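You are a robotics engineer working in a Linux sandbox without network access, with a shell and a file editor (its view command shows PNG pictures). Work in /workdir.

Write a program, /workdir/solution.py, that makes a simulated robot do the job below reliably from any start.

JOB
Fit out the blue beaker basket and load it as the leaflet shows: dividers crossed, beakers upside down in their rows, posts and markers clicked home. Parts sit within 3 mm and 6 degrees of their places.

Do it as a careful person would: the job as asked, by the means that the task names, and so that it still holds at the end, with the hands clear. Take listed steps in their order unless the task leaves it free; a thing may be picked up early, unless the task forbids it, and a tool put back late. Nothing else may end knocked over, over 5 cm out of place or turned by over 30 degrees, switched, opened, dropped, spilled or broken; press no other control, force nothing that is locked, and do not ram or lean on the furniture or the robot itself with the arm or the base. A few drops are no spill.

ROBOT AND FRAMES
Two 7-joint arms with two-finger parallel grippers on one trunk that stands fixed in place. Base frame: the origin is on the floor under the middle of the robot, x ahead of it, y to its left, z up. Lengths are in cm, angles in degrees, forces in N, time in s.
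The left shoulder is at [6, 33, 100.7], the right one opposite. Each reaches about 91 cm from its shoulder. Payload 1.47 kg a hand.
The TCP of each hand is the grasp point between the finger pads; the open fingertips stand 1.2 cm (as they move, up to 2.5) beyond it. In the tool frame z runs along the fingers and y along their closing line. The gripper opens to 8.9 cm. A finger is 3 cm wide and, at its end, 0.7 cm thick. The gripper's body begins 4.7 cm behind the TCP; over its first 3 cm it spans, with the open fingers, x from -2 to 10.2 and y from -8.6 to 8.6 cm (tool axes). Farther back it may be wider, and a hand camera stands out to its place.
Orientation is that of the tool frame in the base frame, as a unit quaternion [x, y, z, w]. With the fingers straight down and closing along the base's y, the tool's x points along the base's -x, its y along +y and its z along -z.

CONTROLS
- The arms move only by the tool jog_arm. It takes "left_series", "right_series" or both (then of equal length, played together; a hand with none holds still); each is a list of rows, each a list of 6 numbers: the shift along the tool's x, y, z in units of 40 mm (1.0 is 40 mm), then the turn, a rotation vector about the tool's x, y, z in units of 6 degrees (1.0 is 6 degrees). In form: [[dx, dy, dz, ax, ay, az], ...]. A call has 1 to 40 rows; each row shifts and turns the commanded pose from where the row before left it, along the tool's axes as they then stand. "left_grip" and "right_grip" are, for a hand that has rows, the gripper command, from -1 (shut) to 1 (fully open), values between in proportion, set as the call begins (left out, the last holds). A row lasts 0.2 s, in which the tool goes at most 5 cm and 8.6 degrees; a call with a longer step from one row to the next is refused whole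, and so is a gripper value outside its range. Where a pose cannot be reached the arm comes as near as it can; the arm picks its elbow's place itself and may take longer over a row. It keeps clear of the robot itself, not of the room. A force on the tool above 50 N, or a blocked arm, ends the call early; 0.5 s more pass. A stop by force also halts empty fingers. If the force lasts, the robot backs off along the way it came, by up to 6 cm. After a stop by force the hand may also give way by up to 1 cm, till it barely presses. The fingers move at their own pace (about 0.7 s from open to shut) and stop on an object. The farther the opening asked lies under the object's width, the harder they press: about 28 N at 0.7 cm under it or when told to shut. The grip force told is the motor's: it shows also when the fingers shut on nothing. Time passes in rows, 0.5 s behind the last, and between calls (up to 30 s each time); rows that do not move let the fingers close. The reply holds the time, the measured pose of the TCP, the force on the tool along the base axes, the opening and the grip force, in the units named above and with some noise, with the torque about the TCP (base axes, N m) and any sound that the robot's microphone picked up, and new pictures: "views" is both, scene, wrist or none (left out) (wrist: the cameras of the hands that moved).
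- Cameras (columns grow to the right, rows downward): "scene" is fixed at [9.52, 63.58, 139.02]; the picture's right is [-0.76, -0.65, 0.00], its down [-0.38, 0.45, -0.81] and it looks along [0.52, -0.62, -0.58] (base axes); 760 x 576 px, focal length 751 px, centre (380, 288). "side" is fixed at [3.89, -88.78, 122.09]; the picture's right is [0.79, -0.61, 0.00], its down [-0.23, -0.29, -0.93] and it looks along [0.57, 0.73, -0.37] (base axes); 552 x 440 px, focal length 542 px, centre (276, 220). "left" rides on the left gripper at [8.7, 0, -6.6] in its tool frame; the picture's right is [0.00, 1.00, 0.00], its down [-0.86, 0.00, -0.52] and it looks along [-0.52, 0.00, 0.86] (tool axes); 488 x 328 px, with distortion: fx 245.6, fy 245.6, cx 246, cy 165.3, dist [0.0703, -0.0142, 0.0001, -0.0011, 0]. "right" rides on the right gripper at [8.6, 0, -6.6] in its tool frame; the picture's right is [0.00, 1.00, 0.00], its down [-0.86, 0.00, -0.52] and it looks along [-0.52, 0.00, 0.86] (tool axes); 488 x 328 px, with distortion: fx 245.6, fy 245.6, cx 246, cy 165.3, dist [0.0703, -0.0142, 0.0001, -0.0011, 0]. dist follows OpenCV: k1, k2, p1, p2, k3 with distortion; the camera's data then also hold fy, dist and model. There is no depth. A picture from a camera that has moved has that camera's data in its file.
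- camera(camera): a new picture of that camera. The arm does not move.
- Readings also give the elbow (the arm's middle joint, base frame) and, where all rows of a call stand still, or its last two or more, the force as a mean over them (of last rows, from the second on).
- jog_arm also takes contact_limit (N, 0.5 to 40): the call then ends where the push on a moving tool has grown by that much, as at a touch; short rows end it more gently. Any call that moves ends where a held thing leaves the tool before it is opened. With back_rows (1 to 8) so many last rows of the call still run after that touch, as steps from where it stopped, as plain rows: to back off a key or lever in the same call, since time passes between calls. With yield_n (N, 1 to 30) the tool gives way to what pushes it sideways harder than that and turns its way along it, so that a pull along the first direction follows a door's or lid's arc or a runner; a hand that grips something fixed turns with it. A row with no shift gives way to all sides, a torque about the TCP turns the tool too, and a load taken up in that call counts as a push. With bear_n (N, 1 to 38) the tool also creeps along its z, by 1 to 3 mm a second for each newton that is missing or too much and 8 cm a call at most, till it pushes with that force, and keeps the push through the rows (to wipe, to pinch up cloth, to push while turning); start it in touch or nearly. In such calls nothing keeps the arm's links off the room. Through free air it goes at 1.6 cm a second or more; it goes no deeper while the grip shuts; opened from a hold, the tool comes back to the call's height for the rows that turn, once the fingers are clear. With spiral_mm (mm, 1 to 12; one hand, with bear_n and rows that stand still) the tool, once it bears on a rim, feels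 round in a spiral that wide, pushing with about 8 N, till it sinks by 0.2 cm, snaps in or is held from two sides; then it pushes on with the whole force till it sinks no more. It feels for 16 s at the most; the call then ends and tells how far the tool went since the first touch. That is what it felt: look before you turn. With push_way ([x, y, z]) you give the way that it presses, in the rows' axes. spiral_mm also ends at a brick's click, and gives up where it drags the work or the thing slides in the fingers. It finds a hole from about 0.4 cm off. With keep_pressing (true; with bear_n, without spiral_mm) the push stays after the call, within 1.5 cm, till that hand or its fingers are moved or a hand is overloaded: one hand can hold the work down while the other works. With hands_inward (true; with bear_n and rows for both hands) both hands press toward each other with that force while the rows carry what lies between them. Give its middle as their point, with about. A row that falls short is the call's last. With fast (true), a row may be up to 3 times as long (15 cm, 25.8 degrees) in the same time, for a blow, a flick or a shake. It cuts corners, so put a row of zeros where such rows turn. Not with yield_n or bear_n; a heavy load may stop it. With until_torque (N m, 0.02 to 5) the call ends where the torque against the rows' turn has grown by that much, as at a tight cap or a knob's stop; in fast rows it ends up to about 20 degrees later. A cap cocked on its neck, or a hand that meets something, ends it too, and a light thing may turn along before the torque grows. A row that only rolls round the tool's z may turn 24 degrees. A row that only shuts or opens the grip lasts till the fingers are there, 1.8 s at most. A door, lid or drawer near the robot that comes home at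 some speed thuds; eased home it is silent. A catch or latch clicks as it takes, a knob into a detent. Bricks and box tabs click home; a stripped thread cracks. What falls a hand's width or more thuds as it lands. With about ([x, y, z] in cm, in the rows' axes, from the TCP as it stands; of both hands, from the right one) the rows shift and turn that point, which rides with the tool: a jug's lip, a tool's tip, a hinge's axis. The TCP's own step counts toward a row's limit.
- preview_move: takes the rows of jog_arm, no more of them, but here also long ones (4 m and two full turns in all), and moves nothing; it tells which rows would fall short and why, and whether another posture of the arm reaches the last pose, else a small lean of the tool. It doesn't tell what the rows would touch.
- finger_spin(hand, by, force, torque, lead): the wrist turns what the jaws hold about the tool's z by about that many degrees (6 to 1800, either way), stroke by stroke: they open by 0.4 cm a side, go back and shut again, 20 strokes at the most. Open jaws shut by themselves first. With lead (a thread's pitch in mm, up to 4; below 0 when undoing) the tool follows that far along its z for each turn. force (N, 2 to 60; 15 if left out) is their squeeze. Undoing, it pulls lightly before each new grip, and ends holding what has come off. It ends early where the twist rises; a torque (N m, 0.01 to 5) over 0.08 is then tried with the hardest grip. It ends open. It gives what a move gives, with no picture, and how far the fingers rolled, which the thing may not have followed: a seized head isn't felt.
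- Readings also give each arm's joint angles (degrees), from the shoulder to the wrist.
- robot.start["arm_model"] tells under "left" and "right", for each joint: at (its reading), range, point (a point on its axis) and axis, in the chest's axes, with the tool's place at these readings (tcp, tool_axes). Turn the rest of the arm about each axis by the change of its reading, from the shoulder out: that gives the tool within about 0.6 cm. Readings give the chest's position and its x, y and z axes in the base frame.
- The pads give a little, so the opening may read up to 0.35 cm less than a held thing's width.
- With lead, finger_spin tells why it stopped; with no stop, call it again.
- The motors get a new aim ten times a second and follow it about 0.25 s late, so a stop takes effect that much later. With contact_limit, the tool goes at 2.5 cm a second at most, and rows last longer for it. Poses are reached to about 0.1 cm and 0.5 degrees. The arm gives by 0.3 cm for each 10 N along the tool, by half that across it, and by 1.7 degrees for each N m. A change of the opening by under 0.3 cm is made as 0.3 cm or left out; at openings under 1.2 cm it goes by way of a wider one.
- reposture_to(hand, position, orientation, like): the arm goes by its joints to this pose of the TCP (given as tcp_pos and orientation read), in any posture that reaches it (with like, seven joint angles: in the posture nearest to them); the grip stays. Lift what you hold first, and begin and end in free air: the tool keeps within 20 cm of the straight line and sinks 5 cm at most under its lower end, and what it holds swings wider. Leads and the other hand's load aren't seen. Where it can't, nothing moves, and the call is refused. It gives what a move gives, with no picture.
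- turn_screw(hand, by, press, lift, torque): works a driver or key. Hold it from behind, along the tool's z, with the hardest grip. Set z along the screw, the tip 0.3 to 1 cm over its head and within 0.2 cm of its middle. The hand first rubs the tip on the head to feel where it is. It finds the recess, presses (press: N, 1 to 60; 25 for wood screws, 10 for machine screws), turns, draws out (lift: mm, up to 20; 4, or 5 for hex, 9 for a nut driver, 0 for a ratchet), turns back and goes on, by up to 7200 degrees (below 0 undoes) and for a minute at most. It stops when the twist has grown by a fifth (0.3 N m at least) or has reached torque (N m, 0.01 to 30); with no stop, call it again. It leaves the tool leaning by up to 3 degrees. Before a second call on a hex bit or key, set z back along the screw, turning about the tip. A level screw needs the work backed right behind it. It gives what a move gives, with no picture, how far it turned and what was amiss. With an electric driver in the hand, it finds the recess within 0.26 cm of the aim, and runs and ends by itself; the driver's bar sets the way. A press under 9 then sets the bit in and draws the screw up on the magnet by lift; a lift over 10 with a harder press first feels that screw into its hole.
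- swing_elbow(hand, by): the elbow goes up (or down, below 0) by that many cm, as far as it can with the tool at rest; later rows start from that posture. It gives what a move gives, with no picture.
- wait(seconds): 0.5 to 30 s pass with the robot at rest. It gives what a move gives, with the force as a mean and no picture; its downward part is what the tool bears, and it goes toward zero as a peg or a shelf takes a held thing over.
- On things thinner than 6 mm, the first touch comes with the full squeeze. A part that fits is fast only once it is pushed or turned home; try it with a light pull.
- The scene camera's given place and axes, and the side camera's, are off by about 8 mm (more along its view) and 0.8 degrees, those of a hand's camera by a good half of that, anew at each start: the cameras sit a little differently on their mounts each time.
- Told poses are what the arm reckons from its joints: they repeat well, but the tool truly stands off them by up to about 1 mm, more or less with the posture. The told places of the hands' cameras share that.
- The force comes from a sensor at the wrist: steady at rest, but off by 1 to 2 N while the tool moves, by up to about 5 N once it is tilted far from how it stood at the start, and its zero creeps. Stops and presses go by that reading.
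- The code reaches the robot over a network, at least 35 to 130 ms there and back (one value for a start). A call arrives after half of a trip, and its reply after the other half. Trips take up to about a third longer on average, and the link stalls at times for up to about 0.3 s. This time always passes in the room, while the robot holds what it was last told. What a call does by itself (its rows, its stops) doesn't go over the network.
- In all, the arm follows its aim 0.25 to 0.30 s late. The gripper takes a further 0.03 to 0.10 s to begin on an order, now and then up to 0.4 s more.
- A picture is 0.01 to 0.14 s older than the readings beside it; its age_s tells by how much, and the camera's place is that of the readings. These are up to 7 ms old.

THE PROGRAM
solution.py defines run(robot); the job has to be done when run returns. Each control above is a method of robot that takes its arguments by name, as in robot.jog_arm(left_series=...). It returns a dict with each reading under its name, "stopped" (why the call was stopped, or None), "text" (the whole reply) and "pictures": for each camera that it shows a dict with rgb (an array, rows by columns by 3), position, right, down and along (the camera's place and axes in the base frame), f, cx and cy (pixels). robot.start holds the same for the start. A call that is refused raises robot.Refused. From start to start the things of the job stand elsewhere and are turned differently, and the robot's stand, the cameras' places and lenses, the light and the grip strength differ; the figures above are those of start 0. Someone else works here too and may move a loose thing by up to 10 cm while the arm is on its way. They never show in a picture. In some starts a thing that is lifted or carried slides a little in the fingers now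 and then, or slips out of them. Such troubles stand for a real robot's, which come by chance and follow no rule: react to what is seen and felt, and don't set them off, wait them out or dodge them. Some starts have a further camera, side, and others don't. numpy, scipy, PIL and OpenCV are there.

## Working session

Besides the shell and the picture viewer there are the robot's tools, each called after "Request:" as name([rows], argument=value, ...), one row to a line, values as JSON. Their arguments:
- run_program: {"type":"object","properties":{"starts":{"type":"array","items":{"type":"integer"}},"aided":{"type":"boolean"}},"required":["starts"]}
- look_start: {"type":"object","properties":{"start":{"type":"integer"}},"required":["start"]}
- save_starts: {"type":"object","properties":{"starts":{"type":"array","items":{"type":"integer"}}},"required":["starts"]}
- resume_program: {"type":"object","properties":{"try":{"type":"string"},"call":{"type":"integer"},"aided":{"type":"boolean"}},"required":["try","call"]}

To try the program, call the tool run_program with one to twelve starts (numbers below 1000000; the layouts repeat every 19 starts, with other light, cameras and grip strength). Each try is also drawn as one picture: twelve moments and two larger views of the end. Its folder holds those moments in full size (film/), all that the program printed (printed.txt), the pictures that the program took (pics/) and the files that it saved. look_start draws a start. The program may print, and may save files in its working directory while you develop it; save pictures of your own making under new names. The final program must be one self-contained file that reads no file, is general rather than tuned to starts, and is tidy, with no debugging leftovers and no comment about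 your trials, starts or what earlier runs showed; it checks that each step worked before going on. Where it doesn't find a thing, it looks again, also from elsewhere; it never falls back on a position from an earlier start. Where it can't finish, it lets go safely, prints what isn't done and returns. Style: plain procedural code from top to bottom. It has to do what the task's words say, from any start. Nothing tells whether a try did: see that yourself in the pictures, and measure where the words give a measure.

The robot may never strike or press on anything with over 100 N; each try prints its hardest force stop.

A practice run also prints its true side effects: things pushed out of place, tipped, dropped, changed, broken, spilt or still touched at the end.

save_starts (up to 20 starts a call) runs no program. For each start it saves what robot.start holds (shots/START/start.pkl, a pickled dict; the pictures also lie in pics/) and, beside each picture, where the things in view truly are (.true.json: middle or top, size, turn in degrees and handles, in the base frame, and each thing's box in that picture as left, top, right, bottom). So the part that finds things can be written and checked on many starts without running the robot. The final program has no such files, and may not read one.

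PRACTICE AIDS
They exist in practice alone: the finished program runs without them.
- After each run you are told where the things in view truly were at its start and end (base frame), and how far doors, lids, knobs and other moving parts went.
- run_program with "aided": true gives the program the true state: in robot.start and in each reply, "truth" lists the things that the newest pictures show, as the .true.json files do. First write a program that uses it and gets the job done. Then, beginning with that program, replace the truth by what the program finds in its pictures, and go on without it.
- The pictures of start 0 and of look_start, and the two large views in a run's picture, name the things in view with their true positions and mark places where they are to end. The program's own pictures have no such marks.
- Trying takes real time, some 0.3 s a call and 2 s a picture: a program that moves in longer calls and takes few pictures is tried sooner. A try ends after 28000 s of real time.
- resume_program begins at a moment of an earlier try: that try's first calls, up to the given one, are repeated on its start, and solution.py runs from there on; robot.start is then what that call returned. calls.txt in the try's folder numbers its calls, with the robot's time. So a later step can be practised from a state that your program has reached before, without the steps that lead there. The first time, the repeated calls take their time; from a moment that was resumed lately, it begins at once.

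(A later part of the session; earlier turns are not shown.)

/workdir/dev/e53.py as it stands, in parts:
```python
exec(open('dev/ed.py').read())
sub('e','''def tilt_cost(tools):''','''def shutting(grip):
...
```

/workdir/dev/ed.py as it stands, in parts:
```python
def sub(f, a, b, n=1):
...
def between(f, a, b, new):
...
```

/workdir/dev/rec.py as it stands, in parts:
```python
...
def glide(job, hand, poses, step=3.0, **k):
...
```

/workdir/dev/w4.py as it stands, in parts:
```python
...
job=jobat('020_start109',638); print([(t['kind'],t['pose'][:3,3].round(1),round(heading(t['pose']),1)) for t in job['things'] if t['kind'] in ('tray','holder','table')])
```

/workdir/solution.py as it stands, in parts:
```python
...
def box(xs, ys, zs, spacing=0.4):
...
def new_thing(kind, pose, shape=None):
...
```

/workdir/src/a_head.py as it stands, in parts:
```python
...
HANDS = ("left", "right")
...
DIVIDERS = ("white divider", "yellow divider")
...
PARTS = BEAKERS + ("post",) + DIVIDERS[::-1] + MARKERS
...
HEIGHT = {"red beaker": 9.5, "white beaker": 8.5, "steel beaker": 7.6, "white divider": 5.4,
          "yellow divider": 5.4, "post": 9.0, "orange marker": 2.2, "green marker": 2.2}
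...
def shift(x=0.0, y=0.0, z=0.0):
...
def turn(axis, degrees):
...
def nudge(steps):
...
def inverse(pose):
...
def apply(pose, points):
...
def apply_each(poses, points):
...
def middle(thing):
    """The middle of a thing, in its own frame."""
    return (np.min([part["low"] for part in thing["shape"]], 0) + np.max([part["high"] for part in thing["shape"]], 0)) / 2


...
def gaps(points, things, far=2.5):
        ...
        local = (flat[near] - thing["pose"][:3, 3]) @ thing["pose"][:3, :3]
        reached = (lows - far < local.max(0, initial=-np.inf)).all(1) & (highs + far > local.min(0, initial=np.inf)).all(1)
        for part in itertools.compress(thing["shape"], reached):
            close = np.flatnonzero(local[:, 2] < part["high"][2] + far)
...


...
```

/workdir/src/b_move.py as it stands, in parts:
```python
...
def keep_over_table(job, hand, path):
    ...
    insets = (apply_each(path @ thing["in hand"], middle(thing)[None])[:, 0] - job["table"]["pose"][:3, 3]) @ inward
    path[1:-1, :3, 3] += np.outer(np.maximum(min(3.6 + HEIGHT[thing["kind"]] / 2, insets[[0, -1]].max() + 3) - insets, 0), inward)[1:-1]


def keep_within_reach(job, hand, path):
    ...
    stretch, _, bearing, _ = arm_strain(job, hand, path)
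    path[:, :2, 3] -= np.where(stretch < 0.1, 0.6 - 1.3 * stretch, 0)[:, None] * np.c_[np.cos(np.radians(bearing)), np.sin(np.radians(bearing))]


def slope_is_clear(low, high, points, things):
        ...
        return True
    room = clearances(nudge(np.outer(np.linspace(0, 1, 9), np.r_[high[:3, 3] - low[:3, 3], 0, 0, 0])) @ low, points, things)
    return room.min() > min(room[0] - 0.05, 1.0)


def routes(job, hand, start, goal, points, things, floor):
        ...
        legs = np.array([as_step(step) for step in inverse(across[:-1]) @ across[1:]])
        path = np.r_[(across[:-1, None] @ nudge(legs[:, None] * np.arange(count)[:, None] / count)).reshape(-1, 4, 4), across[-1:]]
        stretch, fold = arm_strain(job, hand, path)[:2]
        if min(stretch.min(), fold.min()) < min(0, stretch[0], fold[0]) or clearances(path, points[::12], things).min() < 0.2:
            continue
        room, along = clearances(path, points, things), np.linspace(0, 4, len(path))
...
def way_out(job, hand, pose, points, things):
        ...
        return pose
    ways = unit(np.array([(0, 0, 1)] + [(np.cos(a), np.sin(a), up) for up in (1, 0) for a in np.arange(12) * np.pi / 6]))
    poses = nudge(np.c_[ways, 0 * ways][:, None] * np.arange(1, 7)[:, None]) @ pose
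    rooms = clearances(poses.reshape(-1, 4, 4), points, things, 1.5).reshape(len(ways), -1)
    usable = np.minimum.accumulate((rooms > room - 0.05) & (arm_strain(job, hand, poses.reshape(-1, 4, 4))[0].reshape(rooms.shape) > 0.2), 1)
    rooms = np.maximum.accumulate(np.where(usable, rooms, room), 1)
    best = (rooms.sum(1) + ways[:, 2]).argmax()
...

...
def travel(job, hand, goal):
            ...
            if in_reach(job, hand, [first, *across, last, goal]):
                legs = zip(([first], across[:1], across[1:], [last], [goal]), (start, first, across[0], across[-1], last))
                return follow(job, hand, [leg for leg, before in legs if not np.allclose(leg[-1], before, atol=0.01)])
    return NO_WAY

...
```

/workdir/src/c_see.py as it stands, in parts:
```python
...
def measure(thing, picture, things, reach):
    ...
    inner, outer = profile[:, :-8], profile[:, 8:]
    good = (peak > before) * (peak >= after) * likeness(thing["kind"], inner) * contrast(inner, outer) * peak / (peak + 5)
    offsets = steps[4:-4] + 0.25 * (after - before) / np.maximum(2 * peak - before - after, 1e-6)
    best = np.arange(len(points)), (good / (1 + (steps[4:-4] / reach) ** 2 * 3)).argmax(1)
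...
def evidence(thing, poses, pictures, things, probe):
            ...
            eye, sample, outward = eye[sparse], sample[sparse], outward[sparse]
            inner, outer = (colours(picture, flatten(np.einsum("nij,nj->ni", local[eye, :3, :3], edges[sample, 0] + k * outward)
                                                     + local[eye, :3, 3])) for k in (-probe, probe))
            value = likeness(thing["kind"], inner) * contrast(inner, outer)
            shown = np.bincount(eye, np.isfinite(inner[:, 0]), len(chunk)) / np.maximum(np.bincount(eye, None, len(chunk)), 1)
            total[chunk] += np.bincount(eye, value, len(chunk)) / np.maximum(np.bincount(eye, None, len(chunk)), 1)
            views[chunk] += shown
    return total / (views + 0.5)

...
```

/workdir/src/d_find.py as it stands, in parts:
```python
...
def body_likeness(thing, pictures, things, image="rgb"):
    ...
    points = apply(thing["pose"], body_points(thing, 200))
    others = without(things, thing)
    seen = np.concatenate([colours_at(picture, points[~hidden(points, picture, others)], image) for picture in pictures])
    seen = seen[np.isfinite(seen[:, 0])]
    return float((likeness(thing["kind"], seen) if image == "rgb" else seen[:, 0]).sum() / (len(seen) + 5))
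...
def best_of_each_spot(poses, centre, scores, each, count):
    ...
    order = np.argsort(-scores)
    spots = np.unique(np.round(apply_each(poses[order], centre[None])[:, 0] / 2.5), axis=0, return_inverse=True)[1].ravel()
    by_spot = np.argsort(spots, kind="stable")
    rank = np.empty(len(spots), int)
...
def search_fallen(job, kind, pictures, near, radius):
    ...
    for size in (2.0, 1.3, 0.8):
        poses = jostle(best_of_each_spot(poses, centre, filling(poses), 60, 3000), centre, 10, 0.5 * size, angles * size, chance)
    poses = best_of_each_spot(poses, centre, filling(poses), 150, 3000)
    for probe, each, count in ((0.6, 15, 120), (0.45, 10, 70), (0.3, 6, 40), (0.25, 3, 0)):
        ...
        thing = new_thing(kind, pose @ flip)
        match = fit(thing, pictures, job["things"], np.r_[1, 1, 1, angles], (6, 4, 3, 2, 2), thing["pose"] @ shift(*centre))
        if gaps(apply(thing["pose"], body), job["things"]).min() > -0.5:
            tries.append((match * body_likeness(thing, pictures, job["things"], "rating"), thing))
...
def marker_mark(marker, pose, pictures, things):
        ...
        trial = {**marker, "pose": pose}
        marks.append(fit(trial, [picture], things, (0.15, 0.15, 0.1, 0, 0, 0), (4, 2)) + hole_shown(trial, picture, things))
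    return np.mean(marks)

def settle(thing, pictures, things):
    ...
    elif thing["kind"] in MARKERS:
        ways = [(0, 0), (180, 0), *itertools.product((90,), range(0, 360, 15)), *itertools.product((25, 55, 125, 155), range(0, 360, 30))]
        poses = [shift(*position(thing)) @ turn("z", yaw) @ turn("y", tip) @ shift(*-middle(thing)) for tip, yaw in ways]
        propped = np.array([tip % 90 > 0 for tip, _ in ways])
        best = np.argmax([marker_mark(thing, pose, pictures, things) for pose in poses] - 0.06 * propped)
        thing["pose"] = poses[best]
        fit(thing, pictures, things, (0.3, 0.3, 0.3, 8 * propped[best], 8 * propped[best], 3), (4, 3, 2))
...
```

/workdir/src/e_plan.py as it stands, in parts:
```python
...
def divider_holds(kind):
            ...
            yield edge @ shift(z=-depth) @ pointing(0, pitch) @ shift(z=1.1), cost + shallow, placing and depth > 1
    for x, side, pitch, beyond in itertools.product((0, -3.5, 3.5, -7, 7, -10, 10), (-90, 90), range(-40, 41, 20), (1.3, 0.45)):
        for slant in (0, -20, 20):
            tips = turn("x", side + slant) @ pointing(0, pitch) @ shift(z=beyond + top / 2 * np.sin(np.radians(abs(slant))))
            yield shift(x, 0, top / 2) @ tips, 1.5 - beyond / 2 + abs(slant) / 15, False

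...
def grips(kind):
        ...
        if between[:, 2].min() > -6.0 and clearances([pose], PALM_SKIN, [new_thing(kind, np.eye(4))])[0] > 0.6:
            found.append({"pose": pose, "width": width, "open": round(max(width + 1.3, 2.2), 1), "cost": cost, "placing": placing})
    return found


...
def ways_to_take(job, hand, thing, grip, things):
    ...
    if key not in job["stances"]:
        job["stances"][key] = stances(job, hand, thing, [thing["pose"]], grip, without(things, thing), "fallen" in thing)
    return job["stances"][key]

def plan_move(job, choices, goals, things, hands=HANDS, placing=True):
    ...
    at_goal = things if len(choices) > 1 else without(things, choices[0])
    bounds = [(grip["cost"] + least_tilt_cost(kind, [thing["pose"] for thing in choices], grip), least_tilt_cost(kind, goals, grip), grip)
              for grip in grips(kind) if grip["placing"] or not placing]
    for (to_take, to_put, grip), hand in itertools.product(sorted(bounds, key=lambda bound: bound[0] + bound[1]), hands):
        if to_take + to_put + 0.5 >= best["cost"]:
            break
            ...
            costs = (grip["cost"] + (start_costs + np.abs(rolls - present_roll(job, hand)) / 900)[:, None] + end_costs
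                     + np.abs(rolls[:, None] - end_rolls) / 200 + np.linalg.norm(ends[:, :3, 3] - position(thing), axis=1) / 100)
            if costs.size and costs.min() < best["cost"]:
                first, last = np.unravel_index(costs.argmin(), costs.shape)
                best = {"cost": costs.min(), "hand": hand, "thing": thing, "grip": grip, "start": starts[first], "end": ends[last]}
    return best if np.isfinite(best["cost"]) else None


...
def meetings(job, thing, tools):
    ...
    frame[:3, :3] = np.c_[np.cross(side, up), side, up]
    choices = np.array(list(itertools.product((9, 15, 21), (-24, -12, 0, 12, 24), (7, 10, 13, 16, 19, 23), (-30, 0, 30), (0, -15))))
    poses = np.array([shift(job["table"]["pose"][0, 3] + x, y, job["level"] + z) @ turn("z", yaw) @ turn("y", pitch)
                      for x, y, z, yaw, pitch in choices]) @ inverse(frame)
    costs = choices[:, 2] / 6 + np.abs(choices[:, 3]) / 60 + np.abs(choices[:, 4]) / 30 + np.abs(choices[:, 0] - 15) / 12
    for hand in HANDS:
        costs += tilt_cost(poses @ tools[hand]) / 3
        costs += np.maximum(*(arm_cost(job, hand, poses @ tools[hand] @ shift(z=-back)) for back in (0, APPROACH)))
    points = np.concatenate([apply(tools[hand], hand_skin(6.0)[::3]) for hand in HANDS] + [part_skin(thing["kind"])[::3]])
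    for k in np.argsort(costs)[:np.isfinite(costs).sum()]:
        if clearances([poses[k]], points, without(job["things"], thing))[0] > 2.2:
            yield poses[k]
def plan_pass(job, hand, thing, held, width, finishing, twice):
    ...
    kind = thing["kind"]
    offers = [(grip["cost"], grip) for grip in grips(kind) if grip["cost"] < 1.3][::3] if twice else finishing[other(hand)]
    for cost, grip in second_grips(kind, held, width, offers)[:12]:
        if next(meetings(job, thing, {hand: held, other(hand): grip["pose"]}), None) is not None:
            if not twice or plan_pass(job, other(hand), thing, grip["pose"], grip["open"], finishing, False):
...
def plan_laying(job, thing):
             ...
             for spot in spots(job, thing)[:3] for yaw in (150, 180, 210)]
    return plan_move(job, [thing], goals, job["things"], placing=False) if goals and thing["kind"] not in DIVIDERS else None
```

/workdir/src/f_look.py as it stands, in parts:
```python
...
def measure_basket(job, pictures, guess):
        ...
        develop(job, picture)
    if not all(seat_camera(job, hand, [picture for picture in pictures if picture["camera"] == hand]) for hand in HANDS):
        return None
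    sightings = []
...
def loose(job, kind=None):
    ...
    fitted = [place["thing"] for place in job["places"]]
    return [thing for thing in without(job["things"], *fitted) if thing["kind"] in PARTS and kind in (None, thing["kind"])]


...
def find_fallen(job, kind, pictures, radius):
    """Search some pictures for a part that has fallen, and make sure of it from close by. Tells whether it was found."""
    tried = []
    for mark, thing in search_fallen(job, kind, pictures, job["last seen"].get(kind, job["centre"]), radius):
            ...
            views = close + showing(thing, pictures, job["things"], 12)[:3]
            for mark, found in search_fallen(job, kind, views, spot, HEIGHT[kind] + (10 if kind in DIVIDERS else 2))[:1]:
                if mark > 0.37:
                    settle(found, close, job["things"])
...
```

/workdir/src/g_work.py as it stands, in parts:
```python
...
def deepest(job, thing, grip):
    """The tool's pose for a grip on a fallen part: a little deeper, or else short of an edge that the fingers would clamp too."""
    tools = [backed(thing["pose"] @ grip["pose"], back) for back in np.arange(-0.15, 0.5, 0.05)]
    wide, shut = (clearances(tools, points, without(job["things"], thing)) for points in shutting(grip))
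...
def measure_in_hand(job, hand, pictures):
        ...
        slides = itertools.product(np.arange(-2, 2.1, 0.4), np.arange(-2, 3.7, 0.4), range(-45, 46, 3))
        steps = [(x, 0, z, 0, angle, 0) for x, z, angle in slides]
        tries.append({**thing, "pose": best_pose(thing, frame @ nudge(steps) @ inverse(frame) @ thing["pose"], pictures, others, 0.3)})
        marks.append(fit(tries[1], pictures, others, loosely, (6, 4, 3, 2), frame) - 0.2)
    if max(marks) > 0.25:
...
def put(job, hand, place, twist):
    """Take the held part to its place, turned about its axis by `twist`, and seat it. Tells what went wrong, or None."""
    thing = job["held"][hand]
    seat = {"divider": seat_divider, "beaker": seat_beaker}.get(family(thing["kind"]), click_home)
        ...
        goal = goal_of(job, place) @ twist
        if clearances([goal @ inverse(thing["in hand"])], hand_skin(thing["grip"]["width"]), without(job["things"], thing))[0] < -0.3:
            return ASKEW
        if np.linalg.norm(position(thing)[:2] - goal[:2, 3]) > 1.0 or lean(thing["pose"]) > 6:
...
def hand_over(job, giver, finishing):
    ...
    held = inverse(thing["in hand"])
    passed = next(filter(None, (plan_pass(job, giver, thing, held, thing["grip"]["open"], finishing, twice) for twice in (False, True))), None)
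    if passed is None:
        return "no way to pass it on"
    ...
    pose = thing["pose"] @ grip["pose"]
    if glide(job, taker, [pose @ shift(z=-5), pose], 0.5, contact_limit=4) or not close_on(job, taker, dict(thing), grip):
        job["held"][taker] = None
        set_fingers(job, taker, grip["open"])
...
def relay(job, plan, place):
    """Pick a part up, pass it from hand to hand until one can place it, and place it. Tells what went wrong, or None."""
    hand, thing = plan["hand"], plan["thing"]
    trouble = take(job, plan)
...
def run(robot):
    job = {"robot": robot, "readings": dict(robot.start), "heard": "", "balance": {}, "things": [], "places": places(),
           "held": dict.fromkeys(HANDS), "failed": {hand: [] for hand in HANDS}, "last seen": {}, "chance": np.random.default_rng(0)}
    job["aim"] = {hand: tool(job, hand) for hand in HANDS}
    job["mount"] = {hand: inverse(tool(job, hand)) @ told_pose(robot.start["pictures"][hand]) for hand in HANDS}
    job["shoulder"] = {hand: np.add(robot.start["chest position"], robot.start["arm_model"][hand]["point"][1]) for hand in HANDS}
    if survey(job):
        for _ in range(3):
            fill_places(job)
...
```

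```bash
cd /workdir && (python dev/m1.py | sed 's/ t [0-9.]*$//' > /tmp/m1_before.txt; python dev/w4.py > /tmp/w4_before.txt; python dev/w6.py > /tmp/w6_before.txt; python dev/w1.py 020_start105 239 | sed 's/ [0-9.e-]*$//' > /tmp/w1_before.txt) 2>&1 | tail -3; sed -n 38,42p src/d_find.py; sed -n 224,227p src/c_see.py
python - <<'E'
exec(open('dev/ed.py').read())
sub('a','''    return (np.min([part["low"] for part in thing["shape"]], 0) + np.max([part["high"] for part in thing["shape"]], 0)) / 2
''','''    corners = np.array([part[end] for part in thing["shape"] for end in ("low", "high")])
    return (corners.min(0) + corners.max(0)) / 2
''')
sub('a','''        reached = (lows - far < local.max(0, initial=-np.inf)).all(1) & (highs + far > local.min(0, initial=np.inf)).all(1)
''','''        reached = ((lows - far < local.max(0, initial=-np.inf)) & (highs + far > local.min(0, initial=np.inf))).all(1)
''')
sub('b','''    path[1:-1, :3, 3] += np.outer(np.maximum(min(3.6 + HEIGHT[thing["kind"]] / 2, insets[[0, -1]].max() + 3) - insets, 0), inward)[1:-1]
''','''    wanted = min(3.6 + HEIGHT[thing["kind"]] / 2, insets[[0, -1]].max() + 3)
    path[1:-1, :3, 3] += np.outer(np.maximum(wanted - insets, 0), inward)[1:-1]
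''')
sub('b','''    path[:, :2, 3] -= np.where(stretch < 0.1, 0.6 - 1.3 * stretch, 0)[:, None] * np.c_[np.cos(np.radians(bearing)), np.sin(np.radians(bearing))]
''','''    outward = np.c_[np.cos(np.radians(bearing)), np.sin(np.radians(bearing))]
    path[:, :2, 3] -= np.where(stretch < 0.1, 0.6 - 1.3 * stretch, 0)[:, None] * outward
''')
sub('b','''    room = clearances(nudge(np.outer(np.linspace(0, 1, 9), np.r_[high[:3, 3] - low[:3, 3], 0, 0, 0])) @ low, points, things)
''','''    steps = np.outer(np.linspace(0, 1, 9), np.r_[high[:3, 3] - low[:3, 3], 0, 0, 0])
    room = clearances(nudge(steps) @ low, points, things)
''')
sub('b','''        path = np.r_[(across[:-1, None] @ nudge(legs[:, None] * np.arange(count)[:, None] / count)).reshape(-1, 4, 4), across[-1:]]
''','''        between = across[:-1, None] @ nudge(legs[:, None] * np.arange(count)[:, None] / count)
        path = np.r_[between.reshape(-1, 4, 4), across[-1:]]
''')
sub('b','''        if min(stretch.min(), fold.min()) < min(0, stretch[0], fold[0]) or clearances(path, points[::12], things).min() < 0.2:
''','''        beyond_reach = min(stretch.min(), fold.min()) < min(0, stretch[0], fold[0])
        if beyond_reach or clearances(path, points[::12], things).min() < 0.2:
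''')
sub('b','''    ways = unit(np.array([(0, 0, 1)] + [(np.cos(a), np.sin(a), up) for up in (1, 0) for a in np.arange(12) * np.pi / 6]))
''','''    angles = np.arange(12) * np.pi / 6
    ways = unit(np.array([(0, 0, 1)] + [(np.cos(angle), np.sin(angle), up) for up in (1, 0) for angle in angles]))
''')
sub('b','''    usable = np.minimum.accumulate((rooms > room - 0.05) & (arm_strain(job, hand, poses.reshape(-1, 4, 4))[0].reshape(rooms.shape) > 0.2), 1)
''','''    stretch = arm_strain(job, hand, poses.reshape(-1, 4, 4))[0].reshape(rooms.shape)
    usable = np.minimum.accumulate((rooms > room - 0.05) & (stretch > 0.2), 1)
''')
sub('b','''                legs = zip(([first], across[:1], across[1:], [last], [goal]), (start, first, across[0], across[-1], last))
''','''                legs = zip(([first], across[:1], across[1:], [last], [goal]),
                           (start, first, across[0], across[-1], last))
''')
sub('c','''    good = (peak > before) * (peak >= after) * likeness(thing["kind"], inner) * contrast(inner, outer) * peak / (peak + 5)
''','''    steepest = (peak > before) & (peak >= after)
    good = steepest * likeness(thing["kind"], inner) * contrast(inner, outer) * peak / (peak + 5)
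''')
sub('c','''            inner, outer = (colours(picture, flatten(np.einsum("nij,nj->ni", local[eye, :3, :3], edges[sample, 0] + k * outward)
                                                     + local[eye, :3, 3])) for k in (-probe, probe))
''','''            sides = (np.einsum("nij,nj->ni", local[eye, :3, :3], edges[sample, 0] + k * outward) + local[eye, :3, 3]
                     for k in (-probe, probe))
            inner, outer = (colours(picture, flatten(side)) for side in sides)
''')
sub('c','''            shown = np.bincount(eye, np.isfinite(inner[:, 0]), len(chunk)) / np.maximum(np.bincount(eye, None, len(chunk)), 1)
            total[chunk] += np.bincount(eye, value, len(chunk)) / np.maximum(np.bincount(eye, None, len(chunk)), 1)
            views[chunk] += shown
''','''            counts = np.maximum(np.bincount(eye, None, len(chunk)), 1)
            total[chunk] += np.bincount(eye, value, len(chunk)) / counts
            views[chunk] += np.bincount(eye, np.isfinite(inner[:, 0]), len(chunk)) / counts
''')
sub('d','''    seen = np.concatenate([colours_at(picture, points[~hidden(points, picture, others)], image) for picture in pictures])
''','''    seen = np.concatenate([colours_at(p, points[~hidden(points, p, others)], image) for p in pictures])
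''')
sub('d','''    spots = np.unique(np.round(apply_each(poses[order], centre[None])[:, 0] / 2.5), axis=0, return_inverse=True)[1].ravel()
''','''    cells = np.round(apply_each(poses[order], centre[None])[:, 0] / 2.5)
    spots = np.unique(cells, axis=0, return_inverse=True)[1].ravel()
''')
sub('d','''        poses = jostle(best_of_each_spot(poses, centre, filling(poses), 60, 3000), centre, 10, 0.5 * size, angles * size, chance)
''','''        poses = best_of_each_spot(poses, centre, filling(poses), 60, 3000)
        poses = jostle(poses, centre, 10, 0.5 * size, angles * size, chance)
''')
sub('d','''        match = fit(thing, pictures, job["things"], np.r_[1, 1, 1, angles], (6, 4, 3, 2, 2), thing["pose"] @ shift(*centre))
''','''        frame = thing["pose"] @ shift(*centre)
        match = fit(thing, pictures, job["things"], np.r_[1, 1, 1, angles], (6, 4, 3, 2, 2), frame)
''')
sub('d','''        marks.append(fit(trial, [picture], things, (0.15, 0.15, 0.1, 0, 0, 0), (4, 2)) + hole_shown(trial, picture, things))
''','''        match = fit(trial, [picture], things, (0.15, 0.15, 0.1, 0, 0, 0), (4, 2))
        marks.append(match + hole_shown(trial, picture, things))
''')
sub('d','''        ways = [(0, 0), (180, 0), *itertools.product((90,), range(0, 360, 15)), *itertools.product((25, 55, 125, 155), range(0, 360, 30))]
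        poses = [shift(*position(thing)) @ turn("z", yaw) @ turn("y", tip) @ shift(*-middle(thing)) for tip, yaw in ways]
''','''        ways = [(0, 0), (180, 0), *itertools.product((90,), range(0, 360, 15)),
                *itertools.product((25, 55, 125, 155), range(0, 360, 30))]
        poses = [shift(*position(thing)) @ turn("z", yaw) @ turn("y", tip) @ shift(*-middle(thing))
                 for tip, yaw in ways]
''')
sub('e','''    for x, side, pitch, beyond in itertools.product((0, -3.5, 3.5, -7, 7, -10, 10), (-90, 90), range(-40, 41, 20), (1.3, 0.45)):
        for slant in (0, -20, 20):
            tips = turn("x", side + slant) @ pointing(0, pitch) @ shift(z=beyond + top / 2 * np.sin(np.radians(abs(slant))))
''','''    for x, side, pitch in itertools.product((0, -3.5, 3.5, -7, 7, -10, 10), (-90, 90), range(-40, 41, 20)):
        for beyond, slant in itertools.product((1.3, 0.45), (0, -20, 20)):
            depth = beyond + top / 2 * np.sin(np.radians(abs(slant)))
            tips = turn("x", side + slant) @ pointing(0, pitch) @ shift(z=depth)
''')
sub('e','''            found.append({"pose": pose, "width": width, "open": round(max(width + 1.3, 2.2), 1), "cost": cost, "placing": placing})
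''','''            found.append({"pose": pose, "width": width, "open": round(max(width + 1.3, 2.2), 1),
                          "cost": cost, "placing": placing})
''')
sub('e','''        job["stances"][key] = stances(job, hand, thing, [thing["pose"]], grip, without(things, thing), "fallen" in thing)
''','''        others = without(things, thing)
        job["stances"][key] = stances(job, hand, thing, [thing["pose"]], grip, others, "fallen" in thing)
''')
sub('e','''    bounds = [(grip["cost"] + least_tilt_cost(kind, [thing["pose"] for thing in choices], grip), least_tilt_cost(kind, goals, grip), grip)
              for grip in grips(kind) if grip["placing"] or not placing]
    for (to_take, to_put, grip), hand in itertools.product(sorted(bounds, key=lambda bound: bound[0] + bound[1]), hands):
''','''    poses = [thing["pose"] for thing in choices]
    bounds = [(grip["cost"] + least_tilt_cost(kind, poses, grip), least_tilt_cost(kind, goals, grip), grip)
              for grip in grips(kind) if grip["placing"] or not placing]
    bounds.sort(key=lambda bound: bound[0] + bound[1])
    for (to_take, to_put, grip), hand in itertools.product(bounds, hands):
''')
sub('e','''                     + np.abs(rolls[:, None] - end_rolls) / 200 + np.linalg.norm(ends[:, :3, 3] - position(thing), axis=1) / 100)
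''','''                     + np.abs(rolls[:, None] - end_rolls) / 200
                     + np.linalg.norm(ends[:, :3, 3] - position(thing), axis=1) / 100)
''')
sub('e','''                best = {"cost": costs.min(), "hand": hand, "thing": thing, "grip": grip, "start": starts[first], "end": ends[last]}
''','''                best = {"cost": costs.min(), "hand": hand, "thing": thing, "grip": grip,
                        "start": starts[first], "end": ends[last]}
''')
sub('e','''    choices = np.array(list(itertools.product((9, 15, 21), (-24, -12, 0, 12, 24), (7, 10, 13, 16, 19, 23), (-30, 0, 30), (0, -15))))
''','''    choices = list(itertools.product((9, 15, 21), range(-24, 25, 12), (7, 10, 13, 16, 19, 23), (-30, 0, 30), (0, -15)))
''')
sub('e','''    costs = choices[:, 2] / 6 + np.abs(choices[:, 3]) / 60 + np.abs(choices[:, 4]) / 30 + np.abs(choices[:, 0] - 15) / 12
''','''    costs = np.array([z / 6 + abs(yaw) / 60 + abs(pitch) / 30 + abs(x - 15) / 12 for x, _, z, yaw, pitch in choices])
''')
sub('e','''    points = np.concatenate([apply(tools[hand], hand_skin(6.0)[::3]) for hand in HANDS] + [part_skin(thing["kind"])[::3]])
''','''    points = np.concatenate([apply(tools[hand], hand_skin(6.0)[::3]) for hand in HANDS]
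                            + [part_skin(thing["kind"])[::3]])
''')
sub('e','''    offers = [(grip["cost"], grip) for grip in grips(kind) if grip["cost"] < 1.3][::3] if twice else finishing[other(hand)]
    for cost, grip in second_grips(kind, held, width, offers)[:12]:
''','''    plain = [(grip["cost"], grip) for grip in grips(kind) if grip["cost"] < 1.3][::3]
    for cost, grip in second_grips(kind, held, width, plain if twice else finishing[other(hand)])[:12]:
''')
sub('e','''    return plan_move(job, [thing], goals, job["things"], placing=False) if goals and thing["kind"] not in DIVIDERS else None
''','''    if not goals or thing["kind"] in DIVIDERS:
        return None
    return plan_move(job, [thing], goals, job["things"], placing=False)
''')
sub('f','''    if not all(seat_camera(job, hand, [picture for picture in pictures if picture["camera"] == hand]) for hand in HANDS):
''','''    if not all(seat_camera(job, hand, [p for p in pictures if p["camera"] == hand]) for hand in HANDS):
''')
sub('f','''    return [thing for thing in without(job["things"], *fitted) if thing["kind"] in PARTS and kind in (None, thing["kind"])]
''','''    return [thing for thing in without(job["things"], *fitted) if thing["kind"] in ((kind,) if kind else PARTS)]
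''')
sub('f','''    """Search some pictures for a part that has fallen, and make sure of it from close by. Tells whether it was found."""
''','''    """Search some pictures for a fallen part, and make sure of it from close by. Tells whether it was found."""
''')
sub('f','''            for mark, found in search_fallen(job, kind, views, spot, HEIGHT[kind] + (10 if kind in DIVIDERS else 2))[:1]:
''','''            size = HEIGHT[kind] + (10 if kind in DIVIDERS else 2)
            for mark, found in search_fallen(job, kind, views, spot, size)[:1]:
''')
sub('g','''    """The tool's pose for a grip on a fallen part: a little deeper, or else short of an edge that the fingers would clamp too."""
''','''    """The tool's pose for a grip on a fallen part: a little deeper, or else short of an edge beside it that the
    fingers would clamp too."""
''')
sub('g','''        steps = [(x, 0, z, 0, angle, 0) for x, z, angle in slides]
        tries.append({**thing, "pose": best_pose(thing, frame @ nudge(steps) @ inverse(frame) @ thing["pose"], pictures, others, 0.3)})
''','''        poses = frame @ nudge([(x, 0, z, 0, angle, 0) for x, z, angle in slides]) @ inverse(frame) @ thing["pose"]
        tries.append({**thing, "pose": best_pose(thing, poses, pictures, others, 0.3)})
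''')
sub('g','''    """Take the held part to its place, turned about its axis by `twist`, and seat it. Tells what went wrong, or None."""
''','''    """Take the held part to its place, turned on its axis by `twist`, and seat it. Tells what went wrong, or None."""
''')
sub('g','''        if clearances([goal @ inverse(thing["in hand"])], hand_skin(thing["grip"]["width"]), without(job["things"], thing))[0] < -0.3:
''','''        points = hand_skin(thing["grip"]["width"])
        if clearances([goal @ inverse(thing["in hand"])], points, without(job["things"], thing))[0] < -0.3:
''')
sub('g','''    passed = next(filter(None, (plan_pass(job, giver, thing, held, thing["grip"]["open"], finishing, twice) for twice in (False, True))), None)
''','''    passes = (plan_pass(job, giver, thing, held, thing["grip"]["open"], finishing, twice) for twice in (False, True))
    passed = next(filter(None, passes), None)
''')
sub('g','''    if glide(job, taker, [pose @ shift(z=-5), pose], 0.5, contact_limit=4) or not close_on(job, taker, dict(thing), grip):
''','''    touched = glide(job, taker, [pose @ shift(z=-5), pose], 0.5, contact_limit=4)
    if touched or not close_on(job, taker, dict(thing), grip):
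''')
sub('g','''    """Pick a part up, pass it from hand to hand until one can place it, and place it. Tells what went wrong, or None."""
''','''    """Pick a part up, pass it between the hands until one can place it, and do so. Tells what went wrong, or None."""
''')
sub('g','''           "held": dict.fromkeys(HANDS), "failed": {hand: [] for hand in HANDS}, "last seen": {}, "chance": np.random.default_rng(0)}
''','''           "held": dict.fromkeys(HANDS), "failed": {hand: [] for hand in HANDS}, "last seen": {},
           "chance": np.random.default_rng(0)}
''')
sub('g','''    job["shoulder"] = {hand: np.add(robot.start["chest position"], robot.start["arm_model"][hand]["point"][1]) for hand in HANDS}
''','''    job["shoulder"] = {hand: np.add(robot.start["chest position"], robot.start["arm_model"][hand]["point"][1])
                       for hand in HANDS}
''')
E
awk 'length>120 {print FILENAME":"FNR": "$0}' src/*.py
```

```text
    Tells whether they show well enough for that."""
    pad = opening(job, hand) / 2
    tips = new_thing("fingers", np.eye(4), [box((-1.4, 1.5), (side * pad, side * (pad + thick)), zs, 0.15) for side in (-1, 1)
                                            for thick, zs in ((0.76, (-0.6, 0.98)), (0.88, (-2.2, -0.6)))])
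    views = [{**picture, "pose": job["mount"][hand], "own": []} for picture in pictures]
            eye, sample, outward = eye[sparse], sample[sparse], outward[sparse]
            inner, outer = (colours(picture, flatten(np.einsum("nij,nj->ni", local[eye, :3, :3], edges[sample, 0] + k * outward)
                                                     + local[eye, :3, 3])) for k in (-probe, probe))
            value = likeness(thing["kind"], inner) * contrast(inner, outer)
src/d_find.py:40:     tips = new_thing("fingers", np.eye(4), [box((-1.4, 1.5), (side * pad, side * (pad + thick)), zs, 0.15) for side in (-1, 1)
```

```bash
cd /workdir && wc -l src/*.py && sed -n 30,50p src/d_find.py && awk 'length>120{print FILENAME": "FNR": "length}' src/*.py; ls /tmp/*_before.txt
```

```text
   310 src/a_head.py
   275 src/b_move.py
   255 src/c_see.py
   288 src/d_find.py
   284 src/e_plan.py
   236 src/f_look.py
   479 src/g_work.py
  2127 total
    for camera in {picture["camera"] for picture in pictures}:
        seen = np.concatenate([colours_at(p, strip, "raw") for p in pictures if p["camera"] == camera])
        if np.isfinite(seen[:, 0]).sum() > 8:
            job["balance"][camera] = TABLE_RGB / np.nanmedian(seen, 0)


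def seat_camera(job, hand, pictures):
    """Find where a hand's camera sits by the open fingertips, which show at the same place in all its pictures.
    Tells whether they show well enough for that."""
    pad = opening(job, hand) / 2
    tips = new_thing("fingers", np.eye(4), [box((-1.4, 1.5), (side * pad, side * (pad + thick)), zs, 0.15) for side in (-1, 1)
                                            for thick, zs in ((0.76, (-0.6, 0.98)), (0.88, (-2.2, -0.6)))])
    views = [{**picture, "pose": job["mount"][hand], "own": []} for picture in pictures]
    poses = around(np.eye(4), 1.4, 0.2, (0,), np.arange(-1.8, 1.9, 0.2))
    tries = [{**tips, "pose": pose} for pose in peaks(poses, evidence(tips, poses, views, [], 0.2), 0.7, 6)]
    marks = [fit(trial, views, [], (1, 1, 1, 0, 0, 0), (4, 3, 2, 2)) for trial in tries]
    if max(marks, default=0) < 0.55:
        return False
    job["mount"][hand] = inverse(tries[np.argmax(marks)]["pose"]) @ job["mount"][hand]
    return True

src/d_find.py: 40: 126
/tmp/m1_before.txt
/tmp/w1_before.txt
/tmp/w4_before.txt
/tmp/w6_before.txt
```

```bash
cd /workdir && python - <<'E'
p='src/d_find.py'
s=open(p).read()
old='''    tips = new_thing("fingers", np.eye(4), [box((-1.4, 1.5), (side * pad, side * (pad + thick)), zs, 0.15) for side in (-1, 1)
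                                            for thick, zs in ((0.76, (-0.6, 0.98)), (0.88, (-2.2, -0.6)))])
'''
new='''    ends = [box((-1.4, 1.5), (side * pad, side * (pad + thick)), zs, 0.15)
            for side in (-1, 1) for thick, zs in ((0.76, (-0.6, 0.98)), (0.88, (-2.2, -0.6)))]
    tips = new_thing("fingers", np.eye(4), ends)
'''
assert s.count(old)==1
open(p,'w').write(s.replace(old,new))
E
awk 'length>120{print FILENAME": "FNR": "length}' src/*.py
cat src/*.py > solution.py && python -m py_compile solution.py && echo ok
(python dev/m1.py | sed 's/ t [0-9.]*$//' > /tmp/m1_after.txt; diff /tmp/m1_before.txt /tmp/m1_after.txt && echo m1 same) &
(python dev/w4.py > /tmp/w4_after.txt; diff /tmp/w4_before.txt /tmp/w4_after.txt && echo w4 same; python dev/w6.py > /tmp/w6_after.txt; diff /tmp/w6_before.txt /tmp/w6_after.txt && echo w6 same; python dev/w1.py 020_start105 239 | sed 's/ [0-9.e-]*$//' > /tmp/w1_after.txt; diff /tmp/w1_before.txt /tmp/w1_after.txt && echo w1 same) &
wait; wc -l /tmp/*_after.txt
```

```text
ok
w4 same
w6 same
m1 same
w1 same
  21 /tmp/m1_after.txt
  18 /tmp/w1_after.txt
  19 /tmp/w4_after.txt
  13 /tmp/w6_after.txt
  71 total
```

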